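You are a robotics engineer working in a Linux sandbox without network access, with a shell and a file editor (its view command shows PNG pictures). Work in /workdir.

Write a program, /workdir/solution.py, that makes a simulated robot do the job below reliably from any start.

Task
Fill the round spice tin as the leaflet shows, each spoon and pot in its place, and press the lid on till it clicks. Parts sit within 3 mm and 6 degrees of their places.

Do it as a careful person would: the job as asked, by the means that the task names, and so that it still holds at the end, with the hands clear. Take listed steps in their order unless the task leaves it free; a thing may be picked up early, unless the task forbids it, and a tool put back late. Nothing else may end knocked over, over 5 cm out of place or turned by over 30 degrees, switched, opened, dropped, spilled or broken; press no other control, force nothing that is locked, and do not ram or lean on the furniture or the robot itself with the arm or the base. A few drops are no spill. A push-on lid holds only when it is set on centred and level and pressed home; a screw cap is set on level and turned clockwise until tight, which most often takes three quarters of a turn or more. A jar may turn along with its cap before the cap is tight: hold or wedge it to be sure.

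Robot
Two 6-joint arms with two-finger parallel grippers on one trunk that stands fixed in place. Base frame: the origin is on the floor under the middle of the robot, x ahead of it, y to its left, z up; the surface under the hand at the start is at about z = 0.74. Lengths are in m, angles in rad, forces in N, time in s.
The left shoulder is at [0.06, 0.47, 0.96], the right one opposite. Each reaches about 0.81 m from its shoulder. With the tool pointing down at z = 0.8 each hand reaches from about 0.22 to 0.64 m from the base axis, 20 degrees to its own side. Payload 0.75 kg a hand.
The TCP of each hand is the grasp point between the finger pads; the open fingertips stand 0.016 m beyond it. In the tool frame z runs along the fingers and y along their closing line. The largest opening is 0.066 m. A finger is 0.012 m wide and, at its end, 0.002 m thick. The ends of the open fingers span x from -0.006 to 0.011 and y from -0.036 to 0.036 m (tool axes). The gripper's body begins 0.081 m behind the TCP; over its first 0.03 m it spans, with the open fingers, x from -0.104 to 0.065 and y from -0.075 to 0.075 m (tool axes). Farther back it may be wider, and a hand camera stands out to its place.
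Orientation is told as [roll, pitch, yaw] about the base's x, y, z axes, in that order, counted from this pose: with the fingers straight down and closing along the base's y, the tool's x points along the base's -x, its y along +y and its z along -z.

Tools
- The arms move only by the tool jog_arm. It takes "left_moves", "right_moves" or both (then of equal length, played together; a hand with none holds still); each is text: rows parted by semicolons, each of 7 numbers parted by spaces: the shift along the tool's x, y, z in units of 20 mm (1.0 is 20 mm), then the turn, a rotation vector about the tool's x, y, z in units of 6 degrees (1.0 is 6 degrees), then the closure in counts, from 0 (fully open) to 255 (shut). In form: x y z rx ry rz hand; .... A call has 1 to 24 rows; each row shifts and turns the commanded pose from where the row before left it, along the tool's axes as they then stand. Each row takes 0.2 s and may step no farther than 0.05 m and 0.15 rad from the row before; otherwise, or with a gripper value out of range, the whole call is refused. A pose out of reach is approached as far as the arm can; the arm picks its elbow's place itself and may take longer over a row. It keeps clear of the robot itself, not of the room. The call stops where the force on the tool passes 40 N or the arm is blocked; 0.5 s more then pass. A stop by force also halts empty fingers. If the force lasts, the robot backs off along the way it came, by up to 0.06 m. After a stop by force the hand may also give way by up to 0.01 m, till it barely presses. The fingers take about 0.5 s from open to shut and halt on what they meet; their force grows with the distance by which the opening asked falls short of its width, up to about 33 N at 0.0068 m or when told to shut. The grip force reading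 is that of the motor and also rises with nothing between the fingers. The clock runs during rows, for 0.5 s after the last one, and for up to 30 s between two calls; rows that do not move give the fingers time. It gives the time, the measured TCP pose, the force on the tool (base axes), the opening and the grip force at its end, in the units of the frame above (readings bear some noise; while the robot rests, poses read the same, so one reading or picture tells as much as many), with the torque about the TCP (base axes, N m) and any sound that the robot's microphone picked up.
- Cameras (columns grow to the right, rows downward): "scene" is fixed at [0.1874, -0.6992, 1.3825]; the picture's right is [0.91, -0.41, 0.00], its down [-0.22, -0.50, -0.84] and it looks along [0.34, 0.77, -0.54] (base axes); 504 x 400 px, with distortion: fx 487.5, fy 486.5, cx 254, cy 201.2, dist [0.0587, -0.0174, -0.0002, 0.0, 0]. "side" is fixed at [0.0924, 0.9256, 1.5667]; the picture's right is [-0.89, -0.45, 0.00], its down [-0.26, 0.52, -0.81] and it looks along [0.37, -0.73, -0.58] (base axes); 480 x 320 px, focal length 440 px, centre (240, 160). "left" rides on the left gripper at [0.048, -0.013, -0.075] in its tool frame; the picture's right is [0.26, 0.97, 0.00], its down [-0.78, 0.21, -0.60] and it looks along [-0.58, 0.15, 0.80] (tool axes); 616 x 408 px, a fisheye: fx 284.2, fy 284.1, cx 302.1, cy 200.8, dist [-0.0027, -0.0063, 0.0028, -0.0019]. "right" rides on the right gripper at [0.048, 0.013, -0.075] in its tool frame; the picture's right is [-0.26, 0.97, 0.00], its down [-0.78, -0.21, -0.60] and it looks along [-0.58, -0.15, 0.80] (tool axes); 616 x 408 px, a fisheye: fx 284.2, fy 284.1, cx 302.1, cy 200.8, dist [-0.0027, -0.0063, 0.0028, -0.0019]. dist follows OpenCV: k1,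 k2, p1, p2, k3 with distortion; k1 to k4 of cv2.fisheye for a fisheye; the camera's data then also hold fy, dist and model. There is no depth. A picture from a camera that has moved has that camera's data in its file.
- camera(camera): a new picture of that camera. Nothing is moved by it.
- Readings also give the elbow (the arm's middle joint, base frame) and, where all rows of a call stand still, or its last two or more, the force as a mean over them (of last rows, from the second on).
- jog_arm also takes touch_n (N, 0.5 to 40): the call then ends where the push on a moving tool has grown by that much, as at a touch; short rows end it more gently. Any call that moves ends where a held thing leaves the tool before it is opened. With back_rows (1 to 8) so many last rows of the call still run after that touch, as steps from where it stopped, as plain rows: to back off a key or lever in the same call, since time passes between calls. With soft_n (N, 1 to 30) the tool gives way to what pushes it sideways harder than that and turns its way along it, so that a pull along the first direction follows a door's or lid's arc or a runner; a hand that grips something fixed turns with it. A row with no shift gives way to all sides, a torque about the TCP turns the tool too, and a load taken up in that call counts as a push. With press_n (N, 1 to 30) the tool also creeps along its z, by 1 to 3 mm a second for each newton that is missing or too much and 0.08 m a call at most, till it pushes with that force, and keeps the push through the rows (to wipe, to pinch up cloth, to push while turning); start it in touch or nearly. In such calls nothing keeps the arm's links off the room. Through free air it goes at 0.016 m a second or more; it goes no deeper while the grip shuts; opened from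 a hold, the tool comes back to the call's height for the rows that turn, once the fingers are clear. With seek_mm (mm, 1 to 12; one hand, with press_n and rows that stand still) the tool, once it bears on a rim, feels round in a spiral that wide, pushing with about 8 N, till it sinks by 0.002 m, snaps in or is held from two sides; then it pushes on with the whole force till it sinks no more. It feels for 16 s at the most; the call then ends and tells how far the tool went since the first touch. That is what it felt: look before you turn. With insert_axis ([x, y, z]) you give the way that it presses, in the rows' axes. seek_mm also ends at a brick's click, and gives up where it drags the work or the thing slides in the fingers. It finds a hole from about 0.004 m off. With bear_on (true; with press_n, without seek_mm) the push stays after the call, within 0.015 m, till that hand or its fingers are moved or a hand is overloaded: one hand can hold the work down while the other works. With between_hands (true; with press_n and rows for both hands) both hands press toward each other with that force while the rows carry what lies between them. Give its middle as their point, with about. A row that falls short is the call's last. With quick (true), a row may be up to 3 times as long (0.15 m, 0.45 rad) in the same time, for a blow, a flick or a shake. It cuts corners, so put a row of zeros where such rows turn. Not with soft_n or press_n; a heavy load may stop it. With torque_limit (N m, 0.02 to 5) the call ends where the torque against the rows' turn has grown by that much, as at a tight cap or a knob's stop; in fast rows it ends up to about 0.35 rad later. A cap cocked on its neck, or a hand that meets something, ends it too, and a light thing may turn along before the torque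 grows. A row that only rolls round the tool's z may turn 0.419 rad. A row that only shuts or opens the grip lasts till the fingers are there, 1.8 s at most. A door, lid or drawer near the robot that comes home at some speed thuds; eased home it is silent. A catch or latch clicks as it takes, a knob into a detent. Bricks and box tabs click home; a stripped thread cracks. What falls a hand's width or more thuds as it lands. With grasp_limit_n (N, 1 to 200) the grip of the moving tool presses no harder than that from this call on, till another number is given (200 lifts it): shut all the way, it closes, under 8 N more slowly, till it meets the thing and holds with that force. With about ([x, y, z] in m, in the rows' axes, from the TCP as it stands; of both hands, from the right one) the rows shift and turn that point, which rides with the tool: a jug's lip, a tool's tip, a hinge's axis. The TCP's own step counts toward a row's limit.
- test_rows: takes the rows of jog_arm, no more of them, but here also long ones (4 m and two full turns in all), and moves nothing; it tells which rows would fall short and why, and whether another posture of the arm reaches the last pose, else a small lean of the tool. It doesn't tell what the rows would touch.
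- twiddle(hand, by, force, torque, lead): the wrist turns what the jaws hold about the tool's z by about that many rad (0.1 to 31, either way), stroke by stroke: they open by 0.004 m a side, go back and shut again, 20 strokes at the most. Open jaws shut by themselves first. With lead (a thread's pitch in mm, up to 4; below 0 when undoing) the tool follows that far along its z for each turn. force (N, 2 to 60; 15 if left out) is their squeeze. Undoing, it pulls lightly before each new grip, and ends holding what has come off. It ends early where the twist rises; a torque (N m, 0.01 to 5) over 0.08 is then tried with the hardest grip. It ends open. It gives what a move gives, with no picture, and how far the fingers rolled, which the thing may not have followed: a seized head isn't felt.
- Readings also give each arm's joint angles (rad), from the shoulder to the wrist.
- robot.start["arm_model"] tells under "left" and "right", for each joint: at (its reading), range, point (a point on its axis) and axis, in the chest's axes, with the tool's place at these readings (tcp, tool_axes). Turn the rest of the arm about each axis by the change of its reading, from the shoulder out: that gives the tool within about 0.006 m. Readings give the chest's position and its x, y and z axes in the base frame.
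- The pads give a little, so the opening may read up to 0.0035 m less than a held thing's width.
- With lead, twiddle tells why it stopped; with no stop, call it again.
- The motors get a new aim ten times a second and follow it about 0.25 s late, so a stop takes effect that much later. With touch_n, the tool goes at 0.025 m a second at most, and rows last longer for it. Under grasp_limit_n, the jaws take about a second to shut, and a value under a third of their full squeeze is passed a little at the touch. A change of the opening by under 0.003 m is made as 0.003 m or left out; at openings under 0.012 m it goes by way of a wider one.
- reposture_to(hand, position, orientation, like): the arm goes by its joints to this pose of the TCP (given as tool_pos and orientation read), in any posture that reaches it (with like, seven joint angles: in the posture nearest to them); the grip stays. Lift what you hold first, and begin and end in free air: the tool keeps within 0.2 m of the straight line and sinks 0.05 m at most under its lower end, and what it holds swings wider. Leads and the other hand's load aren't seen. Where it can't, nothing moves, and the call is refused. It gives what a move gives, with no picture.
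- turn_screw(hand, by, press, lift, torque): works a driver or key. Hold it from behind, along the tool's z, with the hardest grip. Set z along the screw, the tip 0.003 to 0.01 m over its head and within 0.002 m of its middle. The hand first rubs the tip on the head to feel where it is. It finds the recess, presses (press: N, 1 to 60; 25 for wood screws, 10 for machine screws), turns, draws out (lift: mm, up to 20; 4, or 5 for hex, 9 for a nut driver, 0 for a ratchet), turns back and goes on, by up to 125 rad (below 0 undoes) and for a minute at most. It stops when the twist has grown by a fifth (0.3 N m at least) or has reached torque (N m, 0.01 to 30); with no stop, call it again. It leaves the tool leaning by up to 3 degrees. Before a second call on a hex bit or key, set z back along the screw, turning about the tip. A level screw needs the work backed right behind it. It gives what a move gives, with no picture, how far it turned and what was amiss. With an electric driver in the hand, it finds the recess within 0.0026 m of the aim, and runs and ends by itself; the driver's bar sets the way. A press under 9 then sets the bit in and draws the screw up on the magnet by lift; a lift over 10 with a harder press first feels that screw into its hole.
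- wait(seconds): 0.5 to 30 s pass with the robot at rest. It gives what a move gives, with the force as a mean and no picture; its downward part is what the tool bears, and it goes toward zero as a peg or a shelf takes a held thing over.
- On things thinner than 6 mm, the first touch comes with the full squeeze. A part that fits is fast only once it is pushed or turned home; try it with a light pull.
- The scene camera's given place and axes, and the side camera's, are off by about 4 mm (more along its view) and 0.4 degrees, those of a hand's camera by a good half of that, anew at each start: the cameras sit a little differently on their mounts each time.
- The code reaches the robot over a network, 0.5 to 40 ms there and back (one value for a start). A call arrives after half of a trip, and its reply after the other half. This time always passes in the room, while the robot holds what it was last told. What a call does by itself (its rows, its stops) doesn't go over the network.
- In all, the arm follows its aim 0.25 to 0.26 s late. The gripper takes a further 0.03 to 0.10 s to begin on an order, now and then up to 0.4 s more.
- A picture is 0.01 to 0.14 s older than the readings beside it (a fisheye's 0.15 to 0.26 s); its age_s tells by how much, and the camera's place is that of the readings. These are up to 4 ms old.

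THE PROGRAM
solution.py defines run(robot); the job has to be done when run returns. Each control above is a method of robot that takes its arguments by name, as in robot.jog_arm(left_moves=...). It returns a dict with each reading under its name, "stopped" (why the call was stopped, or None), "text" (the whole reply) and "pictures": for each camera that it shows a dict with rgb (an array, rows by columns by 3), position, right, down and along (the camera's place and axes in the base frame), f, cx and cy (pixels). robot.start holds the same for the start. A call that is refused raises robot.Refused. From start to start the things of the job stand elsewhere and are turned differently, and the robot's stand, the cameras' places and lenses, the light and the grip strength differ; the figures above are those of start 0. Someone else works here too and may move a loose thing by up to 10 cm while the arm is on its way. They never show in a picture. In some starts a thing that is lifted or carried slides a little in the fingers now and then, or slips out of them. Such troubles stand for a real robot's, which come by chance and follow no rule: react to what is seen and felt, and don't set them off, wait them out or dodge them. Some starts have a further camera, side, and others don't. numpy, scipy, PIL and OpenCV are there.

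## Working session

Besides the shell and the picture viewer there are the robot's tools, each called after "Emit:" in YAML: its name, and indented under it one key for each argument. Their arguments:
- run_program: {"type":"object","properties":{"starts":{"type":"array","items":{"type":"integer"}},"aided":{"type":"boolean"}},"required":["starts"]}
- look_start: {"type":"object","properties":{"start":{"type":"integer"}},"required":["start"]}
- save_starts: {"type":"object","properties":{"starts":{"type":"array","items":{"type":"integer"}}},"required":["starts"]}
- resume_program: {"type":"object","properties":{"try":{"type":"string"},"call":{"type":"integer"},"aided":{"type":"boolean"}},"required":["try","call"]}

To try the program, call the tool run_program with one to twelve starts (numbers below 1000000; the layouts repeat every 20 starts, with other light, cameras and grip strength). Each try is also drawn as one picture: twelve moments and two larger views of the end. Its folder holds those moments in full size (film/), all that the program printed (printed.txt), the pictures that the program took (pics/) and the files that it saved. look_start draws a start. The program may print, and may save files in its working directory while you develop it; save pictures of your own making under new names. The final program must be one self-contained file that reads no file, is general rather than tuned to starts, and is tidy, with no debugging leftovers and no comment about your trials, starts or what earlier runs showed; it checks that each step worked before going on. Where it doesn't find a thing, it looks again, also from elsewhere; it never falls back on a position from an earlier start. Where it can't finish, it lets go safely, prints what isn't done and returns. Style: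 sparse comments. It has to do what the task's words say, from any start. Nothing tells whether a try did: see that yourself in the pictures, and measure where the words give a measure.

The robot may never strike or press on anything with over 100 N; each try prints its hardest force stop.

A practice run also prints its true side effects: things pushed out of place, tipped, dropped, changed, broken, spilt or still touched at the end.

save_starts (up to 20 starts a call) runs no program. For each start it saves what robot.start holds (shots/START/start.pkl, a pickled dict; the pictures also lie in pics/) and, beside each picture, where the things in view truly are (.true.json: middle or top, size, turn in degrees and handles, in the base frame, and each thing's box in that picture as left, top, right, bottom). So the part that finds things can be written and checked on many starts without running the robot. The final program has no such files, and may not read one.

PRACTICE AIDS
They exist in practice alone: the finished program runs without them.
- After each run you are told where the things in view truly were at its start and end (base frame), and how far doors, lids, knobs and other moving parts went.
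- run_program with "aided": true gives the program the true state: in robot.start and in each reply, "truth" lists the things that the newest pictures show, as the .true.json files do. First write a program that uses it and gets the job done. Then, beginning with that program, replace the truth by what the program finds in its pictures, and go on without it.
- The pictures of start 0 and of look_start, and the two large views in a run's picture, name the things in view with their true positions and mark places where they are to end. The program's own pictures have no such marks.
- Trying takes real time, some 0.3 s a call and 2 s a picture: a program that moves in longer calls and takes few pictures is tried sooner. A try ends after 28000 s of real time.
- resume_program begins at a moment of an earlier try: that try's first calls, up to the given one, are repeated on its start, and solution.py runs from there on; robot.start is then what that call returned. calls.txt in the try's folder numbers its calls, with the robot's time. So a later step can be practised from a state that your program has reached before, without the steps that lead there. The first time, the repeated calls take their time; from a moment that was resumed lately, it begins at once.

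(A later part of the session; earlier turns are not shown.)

View /workdir/v/m_scene0.png

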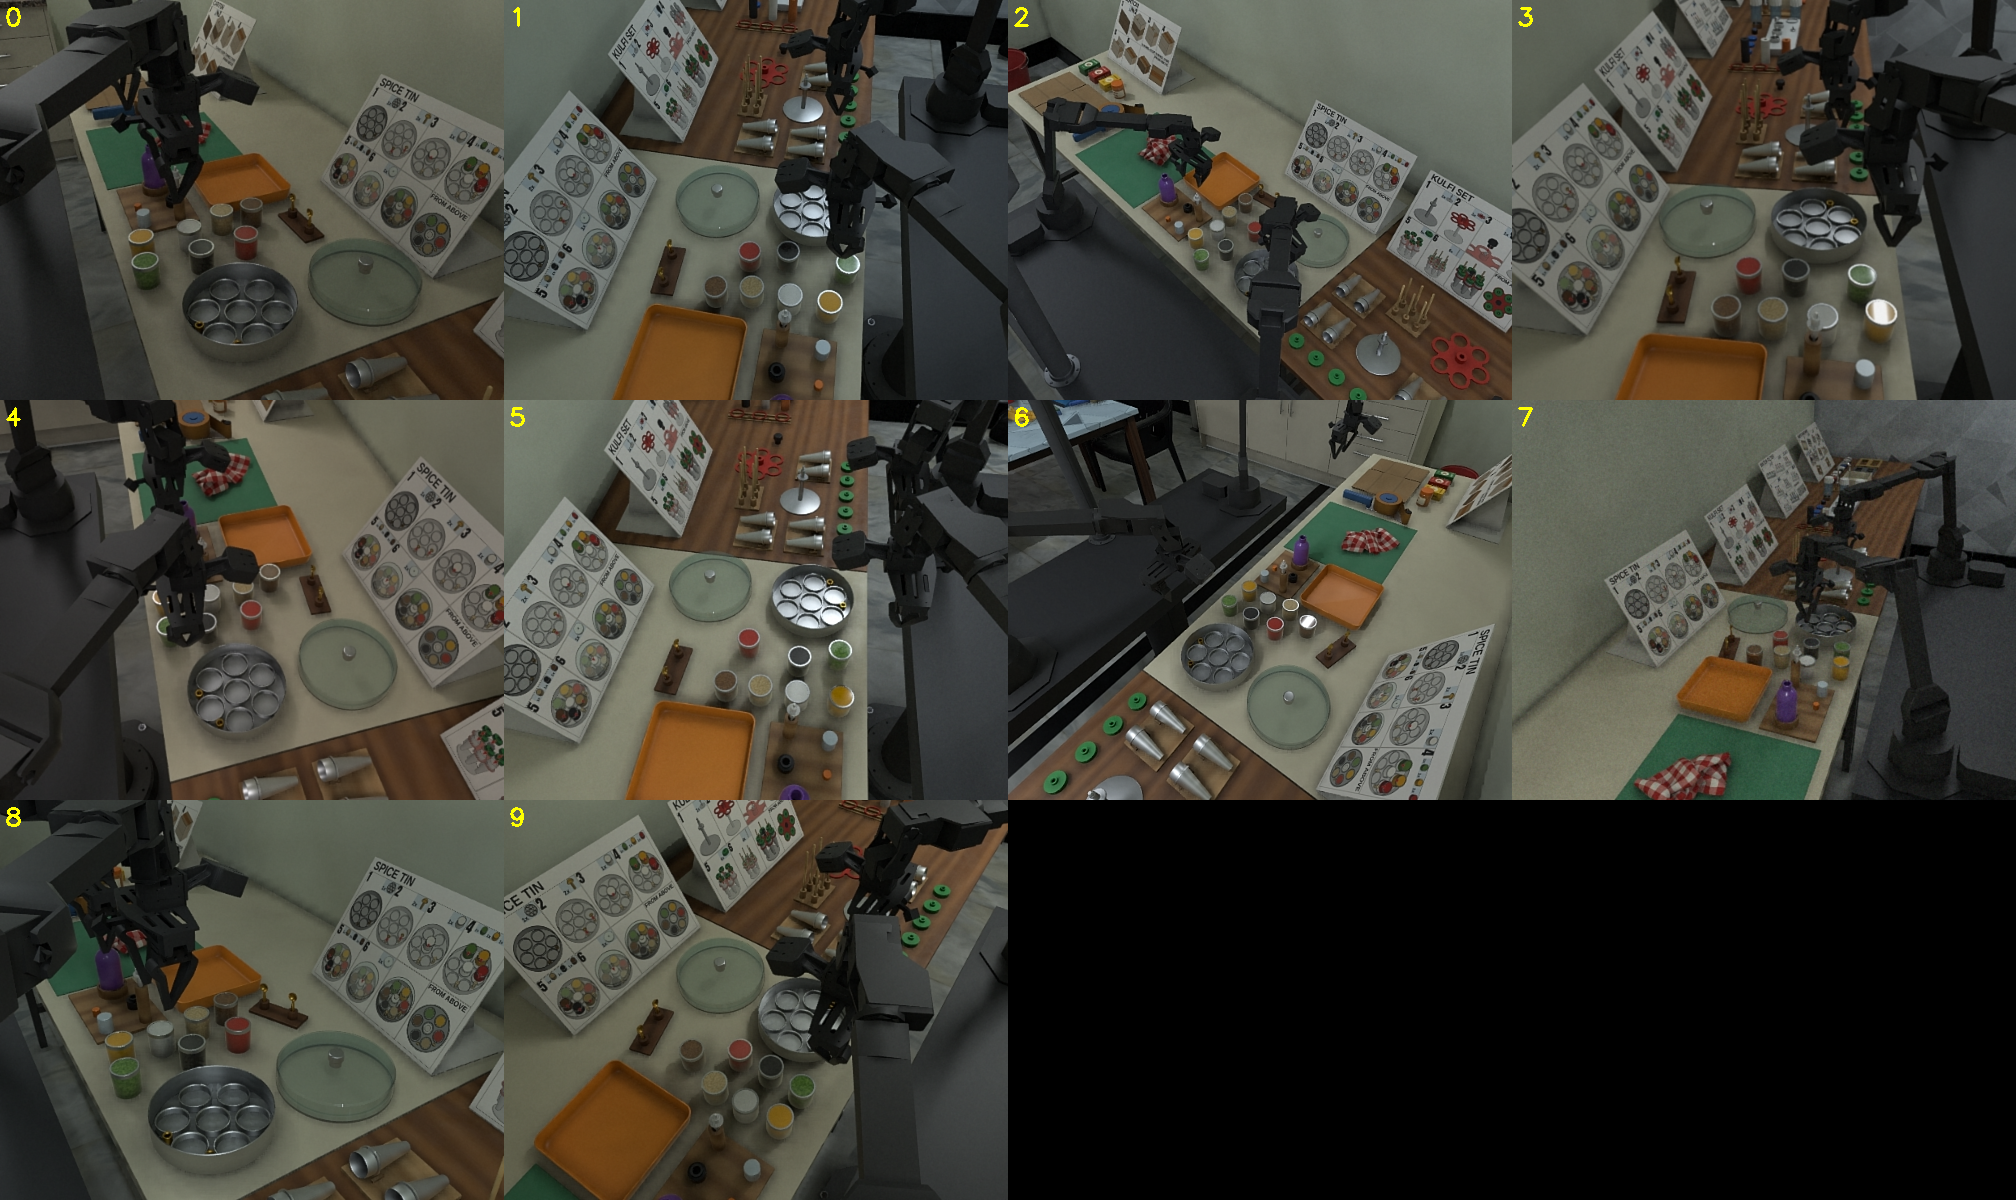

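View /workdir/v/m_scene1.png

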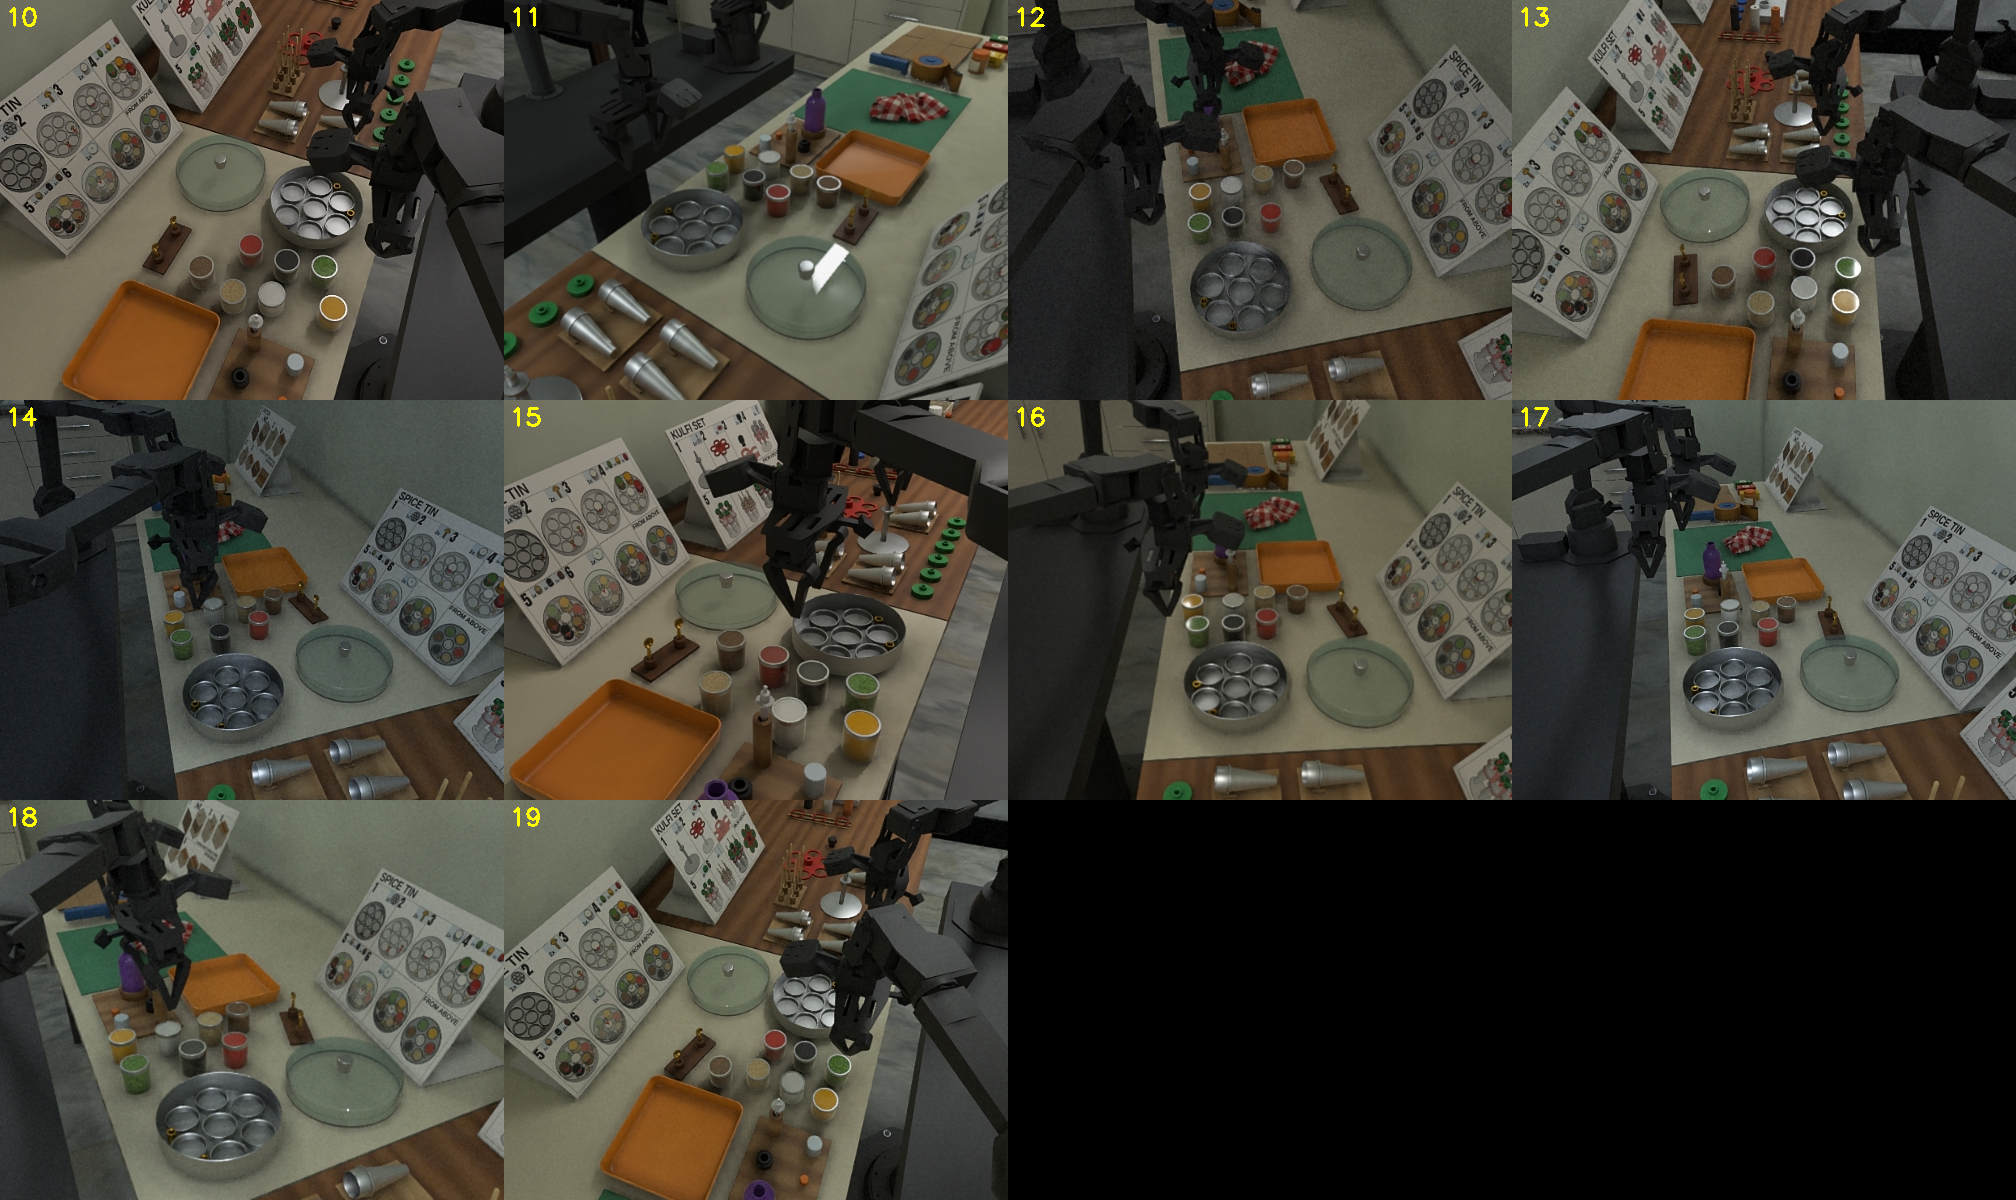

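```bash
cd /workdir; cat > truth.py <<'E'
import json
def truth(s):
    th={}
    for cam in ['scene','right','left','side']:
        try: L=json.load(open(f'/workdir/shots/{s}/pics/000_{cam}.true.json'))['things']
        except FileNotFoundError: continue
        for t in L:
            th[(t['name'],tuple(t.get('centre',[0])))]=t
    return list(th.values())
E
python3 -c "
from truth import *
import collections, numpy as np
D=collections.defaultdict(list)
for s in range(20):
    for t in truth(s):
        if 'size' not in t: print(s,t); continue
        D[t['name']].append(t['centre']+[t['yaw']]+t['size'])
for k,v in D.items():
    v=np.array(v); print(k,len(v),v.min(0),v.max(0))
import pickle
for s in range(20):
    st=pickle.load(open(f'shots/{s}/start.pkl','rb'))
    print(s,st['left_tool_pos'],st['right_tool_pos'],st['right_orientation'],st['chest position'],st['right_opening'],[ (st['pictures'][c]['rgb'].shape[:2],st['pictures'][c]['f']) for c in ['right','left','scene']])
"
```

```text
6 {'name': 'duster', 'centre': [0.533, 0.616, 0.76], 'corners': [[0.447, 0.636, 0.756], [0.483, 0.52, 0.756], [0.643, 0.663, 0.762], [0.58, 0.702, 0.769]], 'top_z': 0.796, 'own_corners': [[0.491, 0.579, 0.744], [0.447, 0.636, 0.756], [0.622, 0.639, 0.744], [0.596, 0.58, 0.745]], 'lies_open': 0.24, 'box': [151, 220, 196, 242]}
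spice tin 20 [ 3.80e-01 -1.37e-01  7.62e-01 -1.00e+02  2.00e-01  2.00e-01  4.40e-02] [ 4.29e-01 -1.04e-01  7.62e-01 -7.80e+01  2.00e-01  2.00e-01  4.40e-02]
salt pot 20 [3.94e-01 1.12e-01 7.67e-01 6.90e+01 5.00e-02 5.00e-02 5.40e-02] [4.13e-01 1.51e-01 7.67e-01 1.20e+02 5.00e-02 5.00e-02 5.40e-02]
chilli pot 20 [4.73e-01 2.90e-02 7.67e-01 7.50e+01 5.00e-02 5.00e-02 5.40e-02] [5.34e-01 5.50e-02 7.67e-01 1.21e+02 5.00e-02 5.00e-02 5.40e-02]
turmeric pot 20 [2.98e-01 1.11e-01 7.67e-01 7.30e+01 5.00e-02 5.00e-02 5.40e-02] [3.40e-01 1.47e-01 7.67e-01 1.15e+02 5.00e-02 5.00e-02 5.40e-02]
cardamom pot 20 [2.94e-01 2.80e-02 7.67e-01 7.90e+01 5.00e-02 5.00e-02 5.40e-02] [3.37e-01 6.70e-02 7.67e-01 1.17e+02 5.00e-02 5.00e-02 5.40e-02]
cumin pot 20 [5.52e-01 4.60e-02 7.67e-01 6.10e+01 5.00e-02 5.00e-02 5.40e-02] [5.65e-01 1.52e-01 7.67e-01 1.05e+02 5.00e-02 5.00e-02 5.40e-02]
pepper pot 20 [3.78e-01 3.10e-02 7.67e-01 6.70e+01 5.00e-02 5.00e-02 5.40e-02] [4.47e-01 6.50e-02 7.67e-01 1.10e+02 5.00e-02 5.00e-02 5.40e-02]
coriander pot 20 [4.77e-01 1.21e-01 7.67e-01 7.70e+01 5.00e-02 5.00e-02 5.40e-02] [5.25e-01 1.53e-01 7.67e-01 9.90e+01 5.00e-02 5.00e-02 5.40e-02]
spice spoon 40 [ 6.35e-01  3.80e-02  7.79e-01 -1.07e+02  2.00e-02  8.00e-03  6.20e-02] [ 6.95e-01  1.50e-01  7.79e-01 -6.50e+01  2.00e-02  8.00e-03  6.20e-02]
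spice tin lid 20 [ 6.21e-01 -1.36e-01  7.72e-01  8.30e+01  2.07e-01  2.07e-01  6.40e-02] [ 6.68e-01 -1.04e-01  7.72e-01  9.90e+01  2.07e-01  2.07e-01  6.40e-02]
mister pump 19 [ 4.09e-01  2.15e-01  8.17e-01 -9.00e+01  2.40e-02  2.40e-02  1.38e-01] [ 4.09e-01  2.15e-01  8.17e-01 -9.00e+01  2.40e-02  2.40e-02  1.38e-01]
mister cap 18 [3.30e-01 2.25e-01 7.65e-01 9.00e+01 2.90e-02 2.90e-02 3.50e-02] [3.30e-01 2.25e-01 7.65e-01 9.00e+01 2.90e-02 2.90e-02 3.50e-02]
spray button 14 [ 3.30e-01  2.88e-01  7.56e-01 -9.00e+01  1.60e-02  1.60e-02  1.70e-02] [ 3.30e-01  2.88e-01  7.56e-01 -9.00e+01  1.60e-02  1.60e-02  1.70e-02]
mister bottle 6 [ 3.90e-01  3.62e-01  8.10e-01 -9.00e+01  5.20e-02  5.20e-02  1.25e-01] [ 3.90e-01  3.62e-01  8.10e-01 -9.00e+01  5.20e-02  5.20e-02  1.25e-01]
mister collar 13 [4.1e-01 2.8e-01 7.6e-01 9.0e+01 3.2e-02 3.2e-02 2.5e-02] [4.1e-01 2.8e-01 7.6e-01 9.0e+01 3.2e-02 3.2e-02 2.5e-02]
kulfi cone 14 [ 4.26e-01 -3.91e-01  7.64e-01 -9.00e+01  4.20e-02  4.20e-02  9.80e-02] [ 4.26e-01 -3.19e-01  7.64e-01 -9.00e+01  4.20e-02  4.20e-02  9.80e-02]
cone lid 9 [ 3.17e-01 -3.30e-01  7.50e-01  9.00e+01  4.40e-02  4.40e-02  2.10e-02] [ 3.17e-01 -3.30e-01  7.50e-01  9.00e+01  4.40e-02  4.40e-02  2.10e-02]
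blue tape gun 1 [0.469 0.883 0.769 0.    0.307 0.125 0.058] [0.469 0.883 0.769 0.    0.307 0.125 0.058]
cone rest 3 [ 4.25e-01 -3.55e-01  7.46e-01 -9.00e+01  1.24e-01  1.12e-01  1.30e-02] [ 4.25e-01 -3.55e-01  7.46e-01 -9.00e+01  1.24e-01  1.12e-01  1.30e-02]
mister board 2 [  0.375   0.3     0.786 -90.      0.21    0.15    0.093] [  0.375   0.3     0.786 -90.      0.21    0.15    0.093]
0 [0.3172, 0.1584, 1.0814] [0.3199, -0.1523, 1.0639] [-0.011, 0.007, 0.002] [-0.0, -0.0001, 0.9601] 0.0659 [((408, 616), 284.2), ((408, 616), 284.2), ((400, 504), 487.5)]
1 [0.3304, 0.1279, 1.0234] [0.362, -0.2099, 1.026] [-0.007, 0.007, 0.003] [-0.0, -0.0001, 0.9599] 0.066 [((408, 616), 284.2), ((408, 616), 284.2), ((400, 504), 429.7)]
2 [0.3774, 0.1801, 1.0001] [0.3629, -0.2077, 0.9961] [-0.009, 0.007, 0.002] [-0.0001, 0.0, 0.9601] 0.0661 [((408, 616), 284.2), ((408, 616), 284.2), ((400, 504), 528.5)]
3 [0.3212, 0.1498, 1.0155] [0.3849, -0.163, 0.9824] [-0.01, 0.009, 0.003] [0.0, -0.0, 0.9602] 0.0659 [((408, 616), 284.2), ((408, 616), 284.2), ((400, 504), 466.6)]
4 [0.3395, 0.1013, 1.0483] [0.3347, -0.1149, 1.017] [-0.01, 0.007, 0.002] [-0.0, -0.0001, 0.9602] 0.066 [((408, 616), 284.2), ((408, 616), 284.2), ((400, 504), 439.1)]
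5 [0.2716, 0.1024, 1.0682] [0.2642, -0.1185, 1.0731] [-0.007, 0.007, 0.0] [0.0001, 0.0, 0.96] 0.0661 [((408, 616), 284.2), ((408, 616), 284.2), ((400, 504), 438.5)]
6 [0.3307, 0.7117, 1.0102] [0.3302, -0.1276, 0.9939] [-0.009, 0.005, 0.002] [-0.0001, 0.0001, 0.9602] 0.0661 [((408, 616), 284.2), ((408, 616), 284.2), ((400, 504), 332.9)]
7 [0.3962, 0.134, 0.9539] [0.3754, -0.1842, 0.9767] [-0.009, 0.009, 0.002] [0.0002, -0.0, 0.9598] 0.0661 [((408, 616), 284.2), ((408, 616), 284.2), ((400, 504), 528.5)]
8 [0.3273, 0.1346, 0.9957] [0.3174, -0.1575, 1.0495] [-0.009, 0.007, 0.002] [0.0001, -0.0, 0.96] 0.0659 [((408, 616), 284.2), ((408, 616), 284.2), ((400, 504), 528.5)]
9 [0.2783, 0.0821, 1.0564] [0.3263, -0.1378, 1.0457] [-0.009, 0.009, 0.0] [0.0001, -0.0001, 0.9599] 0.066 [((408, 616), 284.2), ((408, 616), 284.2), ((400, 504), 449.6)]
10 [0.2676, 0.1126, 1.0811] [0.367, -0.1996, 0.9745] [-0.007, 0.009, 0.002] [-0.0, 0.0001, 0.96] 0.0659 [((408, 616), 284.2), ((408, 616), 284.2), ((400, 504), 455.8)]
11 [0.3202, 0.1516, 1.0309] [0.3729, -0.1892, 0.9745] [-0.009, 0.009, 0.002] [-0.0001, 0.0, 0.9599] 0.0659 [((408, 616), 284.2), ((408, 616), 284.2), ((400, 504), 467.8)]
12 [0.3787, 0.1767, 0.9791] [0.2644, -0.1193, 1.0728] [-0.01, 0.007, 0.0] [-0.0, -0.0, 0.96] 0.0659 [((408, 616), 284.2), ((408, 616), 284.2), ((400, 504), 460.6)]
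13 [0.3168, 0.1583, 1.0292] [0.3839, -0.1645, 0.988] [-0.007, 0.01, 0.003] [-0.0002, 0.0, 0.9601] 0.0659 [((408, 616), 284.2), ((408, 616), 284.2), ((400, 504), 443.3)]
14 [0.3345, 0.1178, 1.0306] [0.3304, -0.1274, 1.0272] [-0.011, 0.007, 0.0] [0.0003, -0.0001, 0.96] 0.066 [((408, 616), 284.2), ((408, 616), 284.2), ((400, 504), 418.6)]
15 [0.3721, 0.1917, 1.0276] [0.3712, -0.1922, 1.0113] [-0.009, 0.009, 0.0] [0.0001, 0.0001, 0.96] 0.0659 [((408, 616), 284.2), ((408, 616), 284.2), ((400, 504), 527.9)]
16 [0.3344, 0.1153, 0.9868] [0.3226, -0.1459, 1.0083] [-0.009, 0.005, 0.002] [-0.0001, -0.0001, 0.9601] 0.066 [((408, 616), 284.2), ((408, 616), 284.2), ((400, 504), 445.8)]
17 [0.3246, 0.1413, 1.0339] [0.2679, -0.1113, 1.0647] [-0.009, 0.005, 0.002] [-0.0001, 0.0001, 0.96] 0.0659 [((408, 616), 284.2), ((408, 616), 284.2), ((400, 504), 410.7)]
18 [0.3346, 0.1176, 1.0493] [0.3295, -0.1293, 1.0356] [-0.009, 0.009, 0.002] [-0.0, -0.0002, 0.9601] 0.066 [((408, 616), 284.2), ((408, 616), 284.2), ((400, 504), 528.5)]
19 [0.3199, 0.1527, 1.0602] [0.334, -0.1179, 1.0326] [-0.01, 0.007, 0.0] [0.0, 0.0, 0.9599] 0.0661 [((408, 616), 284.2), ((408, 616), 284.2), ((400, 504), 433.9)]
```

View /workdir/v/m_right0.png

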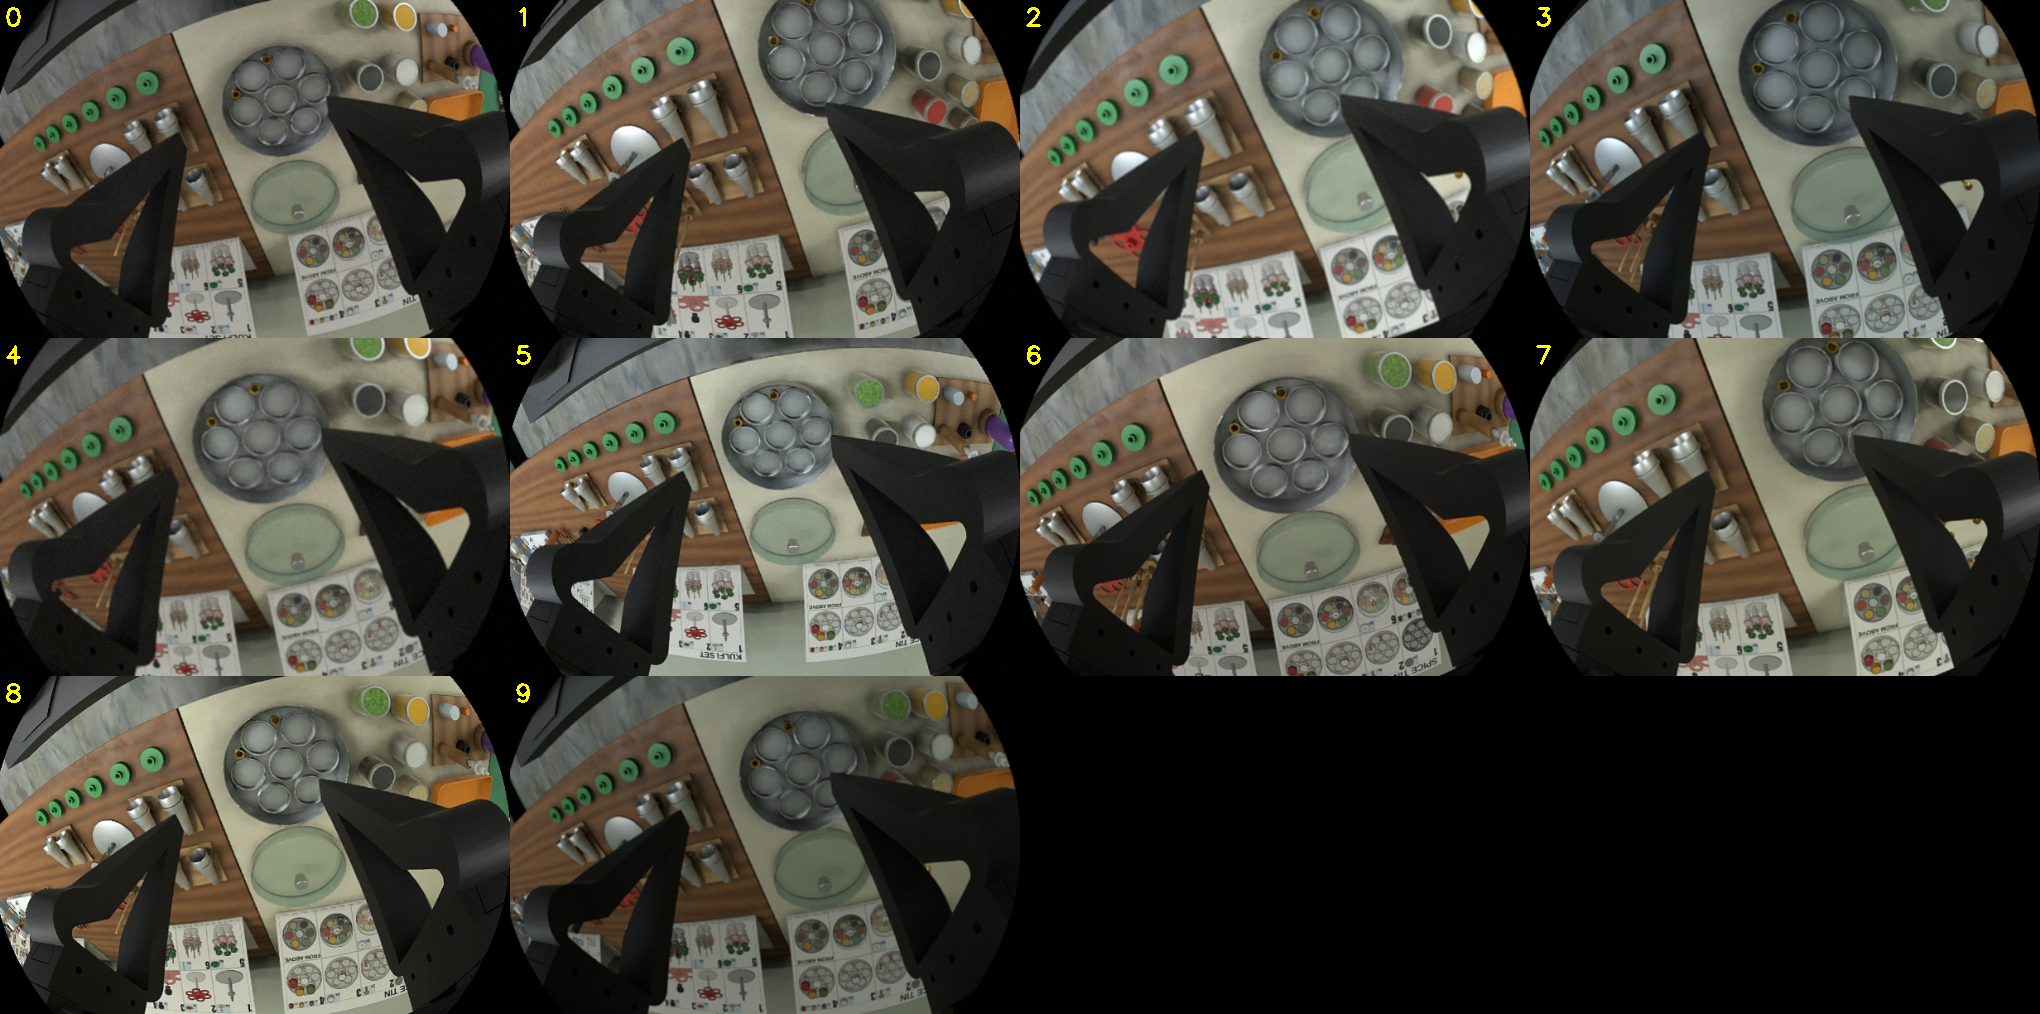

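```bash
cd /workdir; python3 -c "
import cv2, numpy as np
im=cv2.imread('shots/15/pics/000_scene.png')[30:280,0:200]
a=cv2.resize(im,None,fx=4,fy=4,interpolation=cv2.INTER_CUBIC)
im=cv2.imread('shots/8/pics/000_scene.png')[50:300,304:504]
b=cv2.resize(im,None,fx=4,fy=4,interpolation=cv2.INTER_CUBIC)
cv2.imwrite('v/a.png',np.clip(np.hstack([a,b])*1.7,0,255).astype(np.uint8))
"
```

```text
(no output)
```

View /workdir/v/a.png

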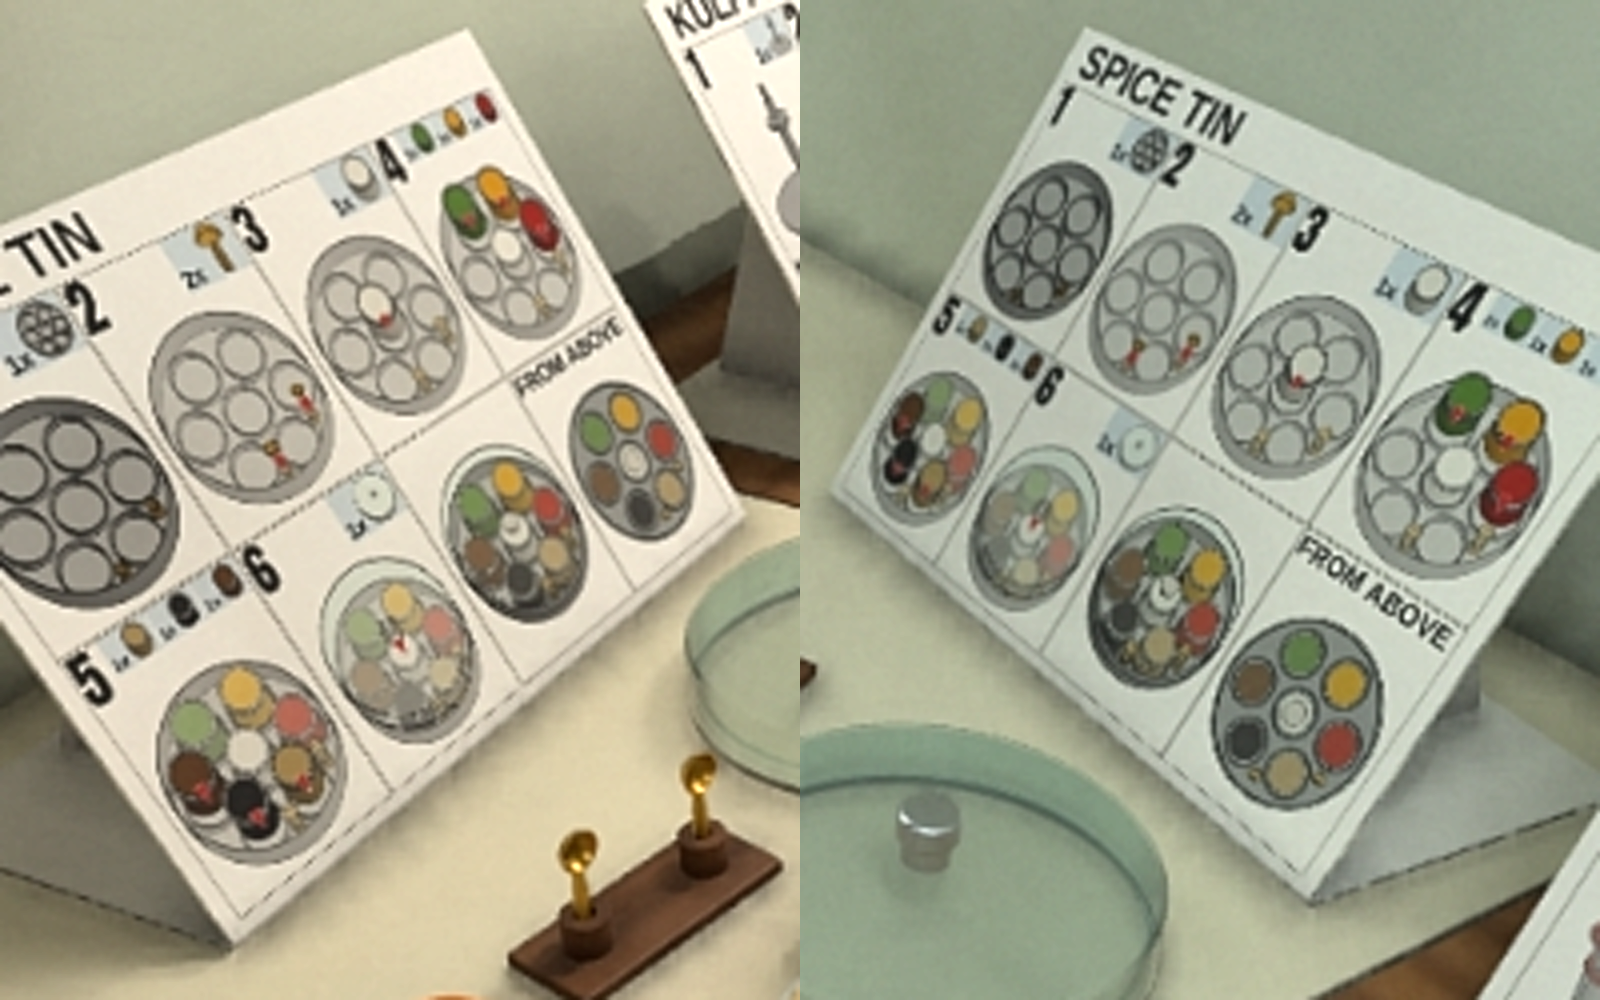

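Emit:
look_start:
  start: 15

```text
time: 0.0
left_tool_pos: [0.3721, 0.1917, 1.0276]
left_orientation: [0.011, 0.01, 0.0]
left_force: [0.4, -0.4, 0.2]
left_ft_torque: [-0.03, 0.01, 0.02]
left_opening: 0.0659
left_gripper_force: 0.1
left_joint angles: [0.73, 0.213, 0.0, 1.403, 0.0, 1.541, 0.728]
left_elbow: [0.1499, 0.389, 1.2409]
right_tool_pos: [0.3712, -0.1922, 1.0113]
right_orientation: [-0.009, 0.009, 0.0]
right_force: [-0.3, -0.8, -0.3]
right_ft_torque: [-0.03, 0.03, 0.0]
right_opening: 0.0659
right_gripper_force: 0.0
right_joint angles: [0.728, 0.211, 0.0, 1.459, 0.0, 1.485, 0.728]
right_elbow: [0.15, -0.389, 1.2408]
chest position: [0.0001, 0.0001, 0.96]
chest axes: [[1.0, 0.0004, 0.0], [-0.0004, 1.0, 0.0], [0.0, 0.0, 1.0]]
pictures: runs/002_start15/pics/000_scene.png, runs/002_start15/pics/000_right.png, runs/002_start15/pics/000_left.png, runs/002_start15/pics/000_side.png
```

View /workdir/runs/002_start15/pics/000_right.png

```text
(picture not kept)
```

```bash
cd /workdir; ls -R runs | head; cat > geo.py <<'E'
import numpy as np, cv2
def proj(p, P):
    P=np.atleast_2d(np.asarray(P,float))
    R=np.array([p['right'],p['down'],p['along']],float)
    q=(P-np.asarray(p['position']))@R.T
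    fy=p.get('fy',p['f'])
    if p.get('model')=='fisheye':
        r=np.hypot(q[:,0],q[:,1])+1e-12; th=np.arctan2(r,q[:,2]); k=p['dist']
        td=th*(1+k[0]*th**2+k[1]*th**4+k[2]*th**6+k[3]*th**8)
        x=q[:,0]/r*td; y=q[:,1]/r*td
    else:
        x=q[:,0]/q[:,2]; y=q[:,1]/q[:,2]
        if 'dist' in p:
            k1,k2,p1,p2,k3=p['dist']; r2=x*x+y*y; s=1+k1*r2+k2*r2**2+k3*r2**3
            x,y=x*s+2*p1*x*y+p2*(r2+2*x*x), y*s+p1*(r2+2*y*y)+2*p2*x*y
    return np.c_[p['cx']+p['f']*x,p['cy']+fy*y]
def planeview(p,O,U,V,nu,nv):
    u,v=np.meshgrid(np.arange(nu),np.arange(nv))
    P=np.asarray(O)+u.reshape(-1,1)*np.asarray(U)+v.reshape(-1,1)*np.asarray(V)
    m=proj(p,P).astype(np.float32).reshape(nv,nu,2)
    return cv2.remap(p['rgb'],m[...,0],m[...,1],cv2.INTER_CUBIC)
E
python3 -c "
import cv2, numpy as np, pickle
from geo import *
ims=[]
for s in range(20):
    st=pickle.load(open(f'shots/{s}/start.pkl','rb'))
    p=st['pictures']['right']
    im=p['rgb'][240:408,310:560][::-1,::-1]
    im=cv2.resize(im,None,fx=1.6,fy=1.6,interpolation=cv2.INTER_CUBIC)
    ims.append(im[...,::-1])
cv2.imwrite('v/a.png',np.vstack([np.hstack(ims[i:i+5]) for i in range(0,20,5)]))
"
```

```text
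runs:
002_start15

runs/002_start15:
pics

runs/002_start15/pics:
000_left.json
000_left.png
000_right.json
```

View /workdir/v/a.png

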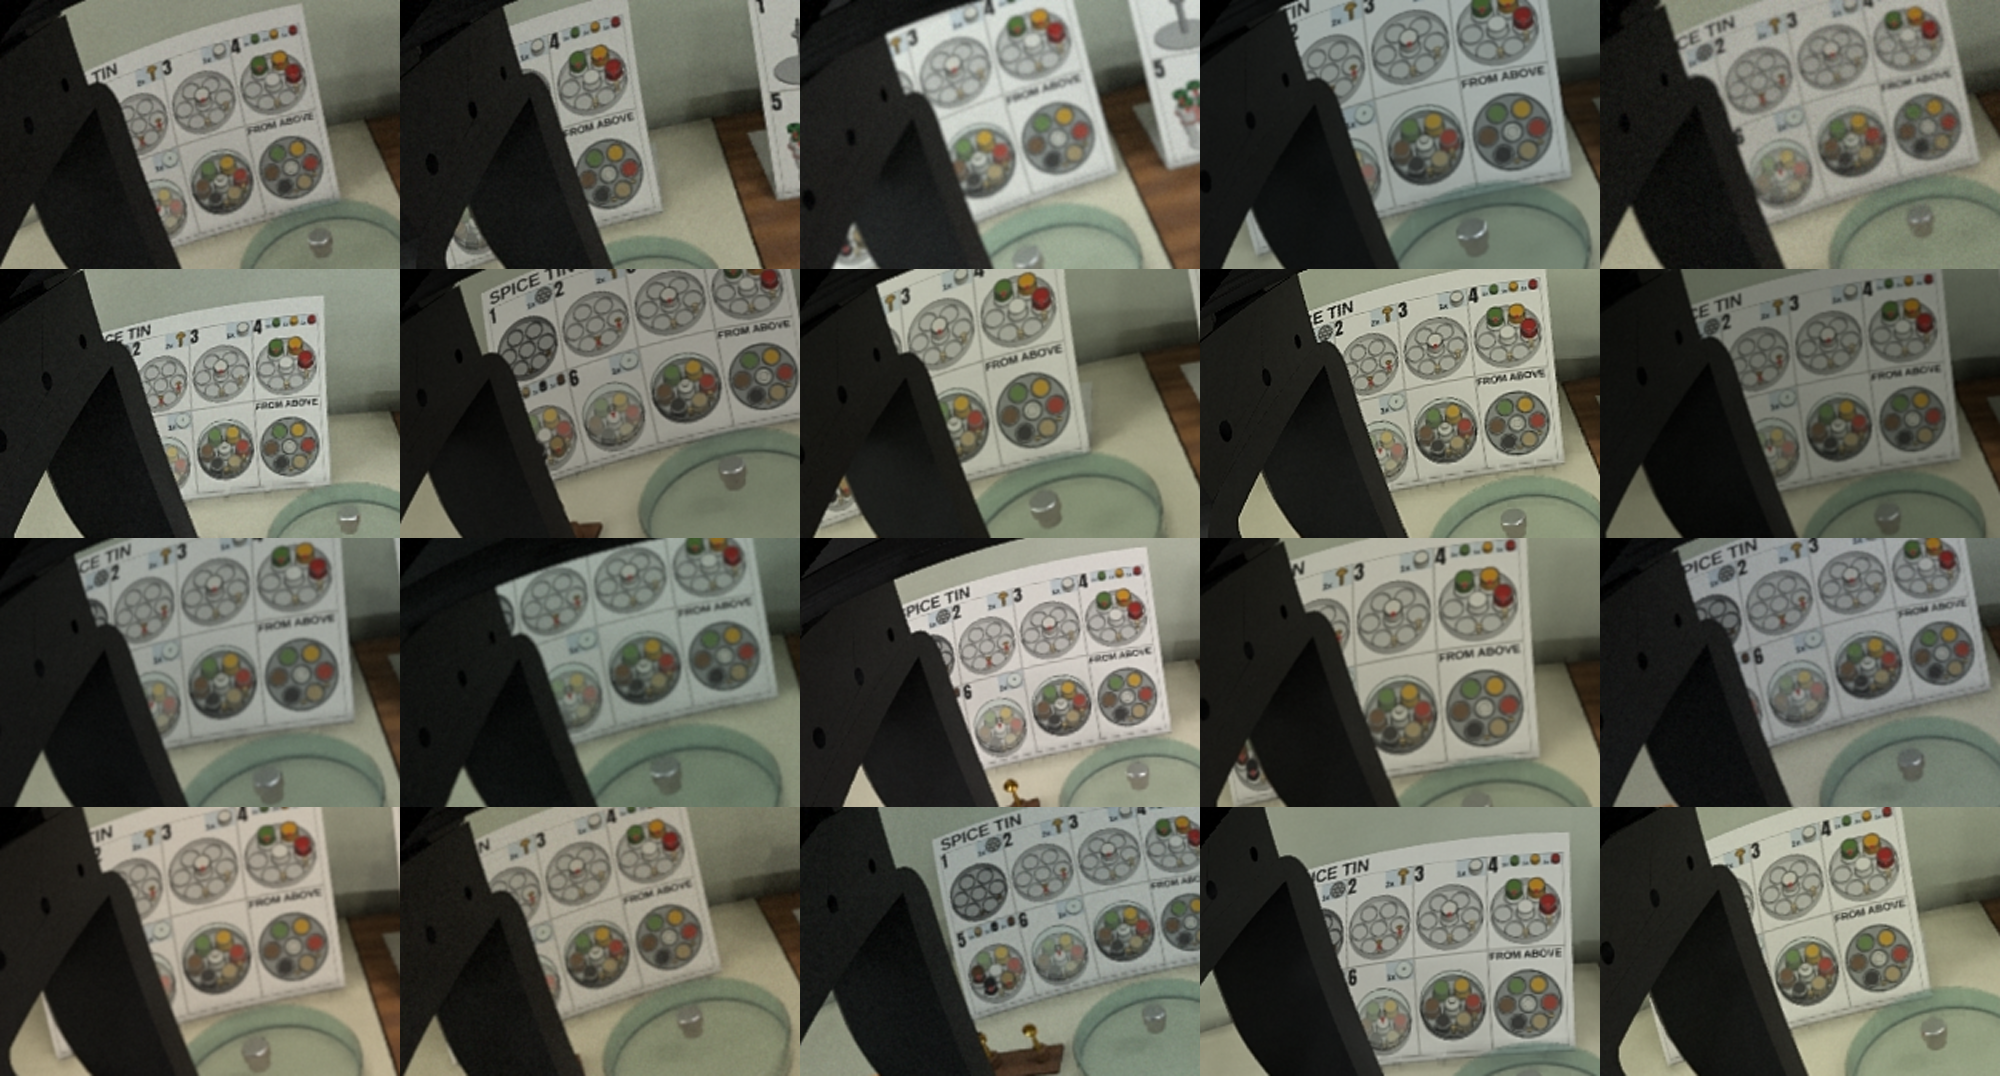

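```bash
cd /workdir; cat > kin.py <<'E'
import numpy as np
from scipy.spatial.transform import Rotation as Rot
R0=np.diag([-1.,1,-1])
def rv(v): return Rot.from_rotvec(v).as_matrix()
class Kin:
    def __init__(s,m,chest):
        s.at=np.array(m['at']); s.pt=np.array(m['point'])+chest; s.ax=np.array(m['axis']); s.rng=np.array(m['range'])
        s.p=np.array(m['tcp'])+chest; s.R=np.array(m['tool_axes']).T
    def fk(s,q,full=False):
        R=np.eye(3); t=np.zeros(3); pts=[];axs=[]
        for i in range(7):
            pts.append(R@s.pt[i]+t); axs.append(R@s.ax[i])
            Ri=rv(s.ax[i]*(q[i]-s.at[i]))
            t=t+R@(s.pt[i]-Ri@s.pt[i]); R=R@Ri
        if full: return R@s.p+t,R@s.R,np.array(pts),np.array(axs)
        return R@s.p+t,R@s.R
E
python3 -c "
import pickle, numpy as np
from kin import *
np.set_printoptions(precision=4,suppress=True)
st=pickle.load(open('shots/0/start.pkl','rb'))
for h in ['left','right']:
    k=Kin(st['arm_model'][h],np.array(st['chest position']))
    p,R,pts,axs=k.fk(np.zeros(7),True)
    print(p,R,pts,axs,sep='\n')
    print(np.linalg.norm(pts[3]-pts[1]),np.linalg.norm(pts[5]-pts[3]),np.linalg.norm(p-pts[5]))
for s in range(0,20,3):
    st=pickle.load(open(f'shots/{s}/start.pkl','rb'))
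    for h in ['left','right']:
        k=Kin(st['arm_model'][h],np.array(st['chest position']))
        p,R,pts,axs=k.fk(np.zeros(7),True)
        Rt=Rot.from_euler('xyz',st[h+'_orientation']).as_matrix()@R0
        c=st['pictures'][h]
        print(s,h,p,pts[1],Rt.T@(c['position']-st[h+'_tool_pos']),(Rt.T@np.array([c['right'],c['down'],c['along']]).T).T.ravel())
"
```

```text
[0.1196 0.4699 1.7598]
[[ 1.      0.0009 -0.0007]
 [-0.0008  1.     -0.0001]
 [ 0.0007  0.0001  1.    ]]
[[0.06   0.4699 0.9121]
 [0.06   0.4699 0.9601]
 [0.06   0.4699 0.9601]
 [0.1196 0.4699 1.2601]
 [0.1196 0.4699 1.4601]
 [0.1196 0.4699 1.5601]
 [0.1196 0.4699 1.6648]]
[[ 0.      0.     -1.    ]
 [-0.0001  1.      0.    ]
 [ 0.      0.      0.    ]
 [-0.0001  1.      0.    ]
 [-0.0001  0.     -1.    ]
 [ 0.      1.      0.0001]
 [-0.0001  0.0001 -1.    ]]
0.3058528404314729 0.30000689992477697 0.199716273128195
[ 0.1195 -0.4701  1.7598]
[[ 1.     -0.0008 -0.0008]
 [ 0.0008  1.     -0.    ]
 [ 0.0009  0.      1.    ]]
[[ 0.06   -0.4701  0.912 ]
 [ 0.06   -0.4701  0.9601]
 [ 0.06   -0.4701  0.9601]
 [ 0.1196 -0.4701  1.2601]
 [ 0.1196 -0.4701  1.46  ]
 [ 0.1195 -0.4701  1.5601]
 [ 0.1196 -0.4701  1.6648]]
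[[ 0.      0.      1.    ]
 [-0.      1.      0.    ]
 [ 0.      0.      0.    ]
 [-0.      1.     -0.    ]
 [-0.     -0.0001  1.    ]
 [-0.0001  1.      0.0001]
 [-0.     -0.      1.    ]]
0.30585097678444645 0.2999861496770848 0.19971594851650878
0 left [0.1196 0.4699 1.7598] [0.06   0.4699 0.9601] [ 0.0482 -0.012  -0.075 ] [ 0.2554  0.9668  0.0015 -0.7755  0.2057 -0.5969 -0.5774  0.1513  0.8023]
0 right [ 0.1195 -0.4701  1.7598] [ 0.06   -0.4701  0.9601] [ 0.0478  0.0117 -0.0759] [-0.2563  0.9665  0.0002 -0.7758 -0.2056 -0.5965 -0.5766 -0.153   0.8025]
3 left [0.1195 0.47   1.7599] [0.06   0.47   0.9602] [ 0.047  -0.0121 -0.0752] [ 0.2573  0.9663 -0.0009 -0.7745  0.2056 -0.5981 -0.5778  0.1545  0.8015]
3 right [ 0.1194 -0.47    1.7599] [ 0.06   -0.47    0.9602] [ 0.0492  0.0125 -0.0765] [-0.2549  0.967  -0.0011 -0.7751 -0.205  -0.5976 -0.578  -0.1515  0.8018]
6 left [0.1194 0.4701 1.7598] [0.0599 0.4701 0.9602] [ 0.0483 -0.0118 -0.075 ] [ 0.2559  0.9667  0.0026 -0.7756  0.2068 -0.5964 -0.577   0.1506  0.8028]
6 right [ 0.1193 -0.4699  1.76  ] [ 0.0599 -0.4699  0.9602] [ 0.0485  0.0112 -0.0765] [-0.2568  0.9664  0.0014 -0.7762 -0.2053 -0.5962 -0.5759 -0.1541  0.8029]
9 left [0.1196 0.47   1.7596] [0.0601 0.4699 0.9599] [ 0.0472 -0.0123 -0.0752] [ 0.2548  0.967  -0.0009 -0.7759  0.204  -0.597  -0.5771  0.153   0.8022]
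9 right [ 0.1195 -0.4701  1.7597] [ 0.0601 -0.4701  0.9599] [ 0.049   0.0128 -0.0761] [-0.2561  0.9666 -0.0001 -0.7753 -0.2055 -0.5973 -0.5772 -0.1529  0.8021]
12 left [0.1195 0.47   1.7599] [0.06 0.47 0.96] [ 0.0482 -0.0119 -0.075 ] [ 0.2571  0.9664  0.0008 -0.7758  0.207  -0.596  -0.576   0.1526  0.803 ]
12 right [ 0.1195 -0.4701  1.7597] [ 0.06 -0.47  0.96] [ 0.0478  0.0109 -0.0764] [-0.2541  0.9672  0.0004 -0.776  -0.2037 -0.597  -0.5773 -0.152   0.8022]
15 left [0.1196 0.4701 1.7598] [0.0601 0.4701 0.96  ] [ 0.0474 -0.0129 -0.0751] [ 0.2548  0.967  -0.0006 -0.7764  0.2043 -0.5964 -0.5765  0.1525  0.8027]
15 right [ 0.1194 -0.47    1.7598] [ 0.0601 -0.4699  0.96  ] [ 0.0476  0.0134 -0.0763] [-0.2561  0.9667 -0.0015 -0.7764 -0.2066 -0.5955 -0.5758 -0.1513  0.8034]
18 left [0.1195 0.4697 1.7599] [0.06   0.4698 0.9601] [ 0.0484 -0.0131 -0.0752] [ 0.2572  0.9664  0.0014 -0.7758  0.2073 -0.596  -0.5763  0.1521  0.803 ]
18 right [ 0.1196 -0.4702  1.7598] [ 0.06   -0.4702  0.9601] [ 0.0463  0.0121 -0.0767] [-0.2568  0.9665  0.0003 -0.7761 -0.206  -0.5961 -0.5761 -0.1532  0.803 ]
```

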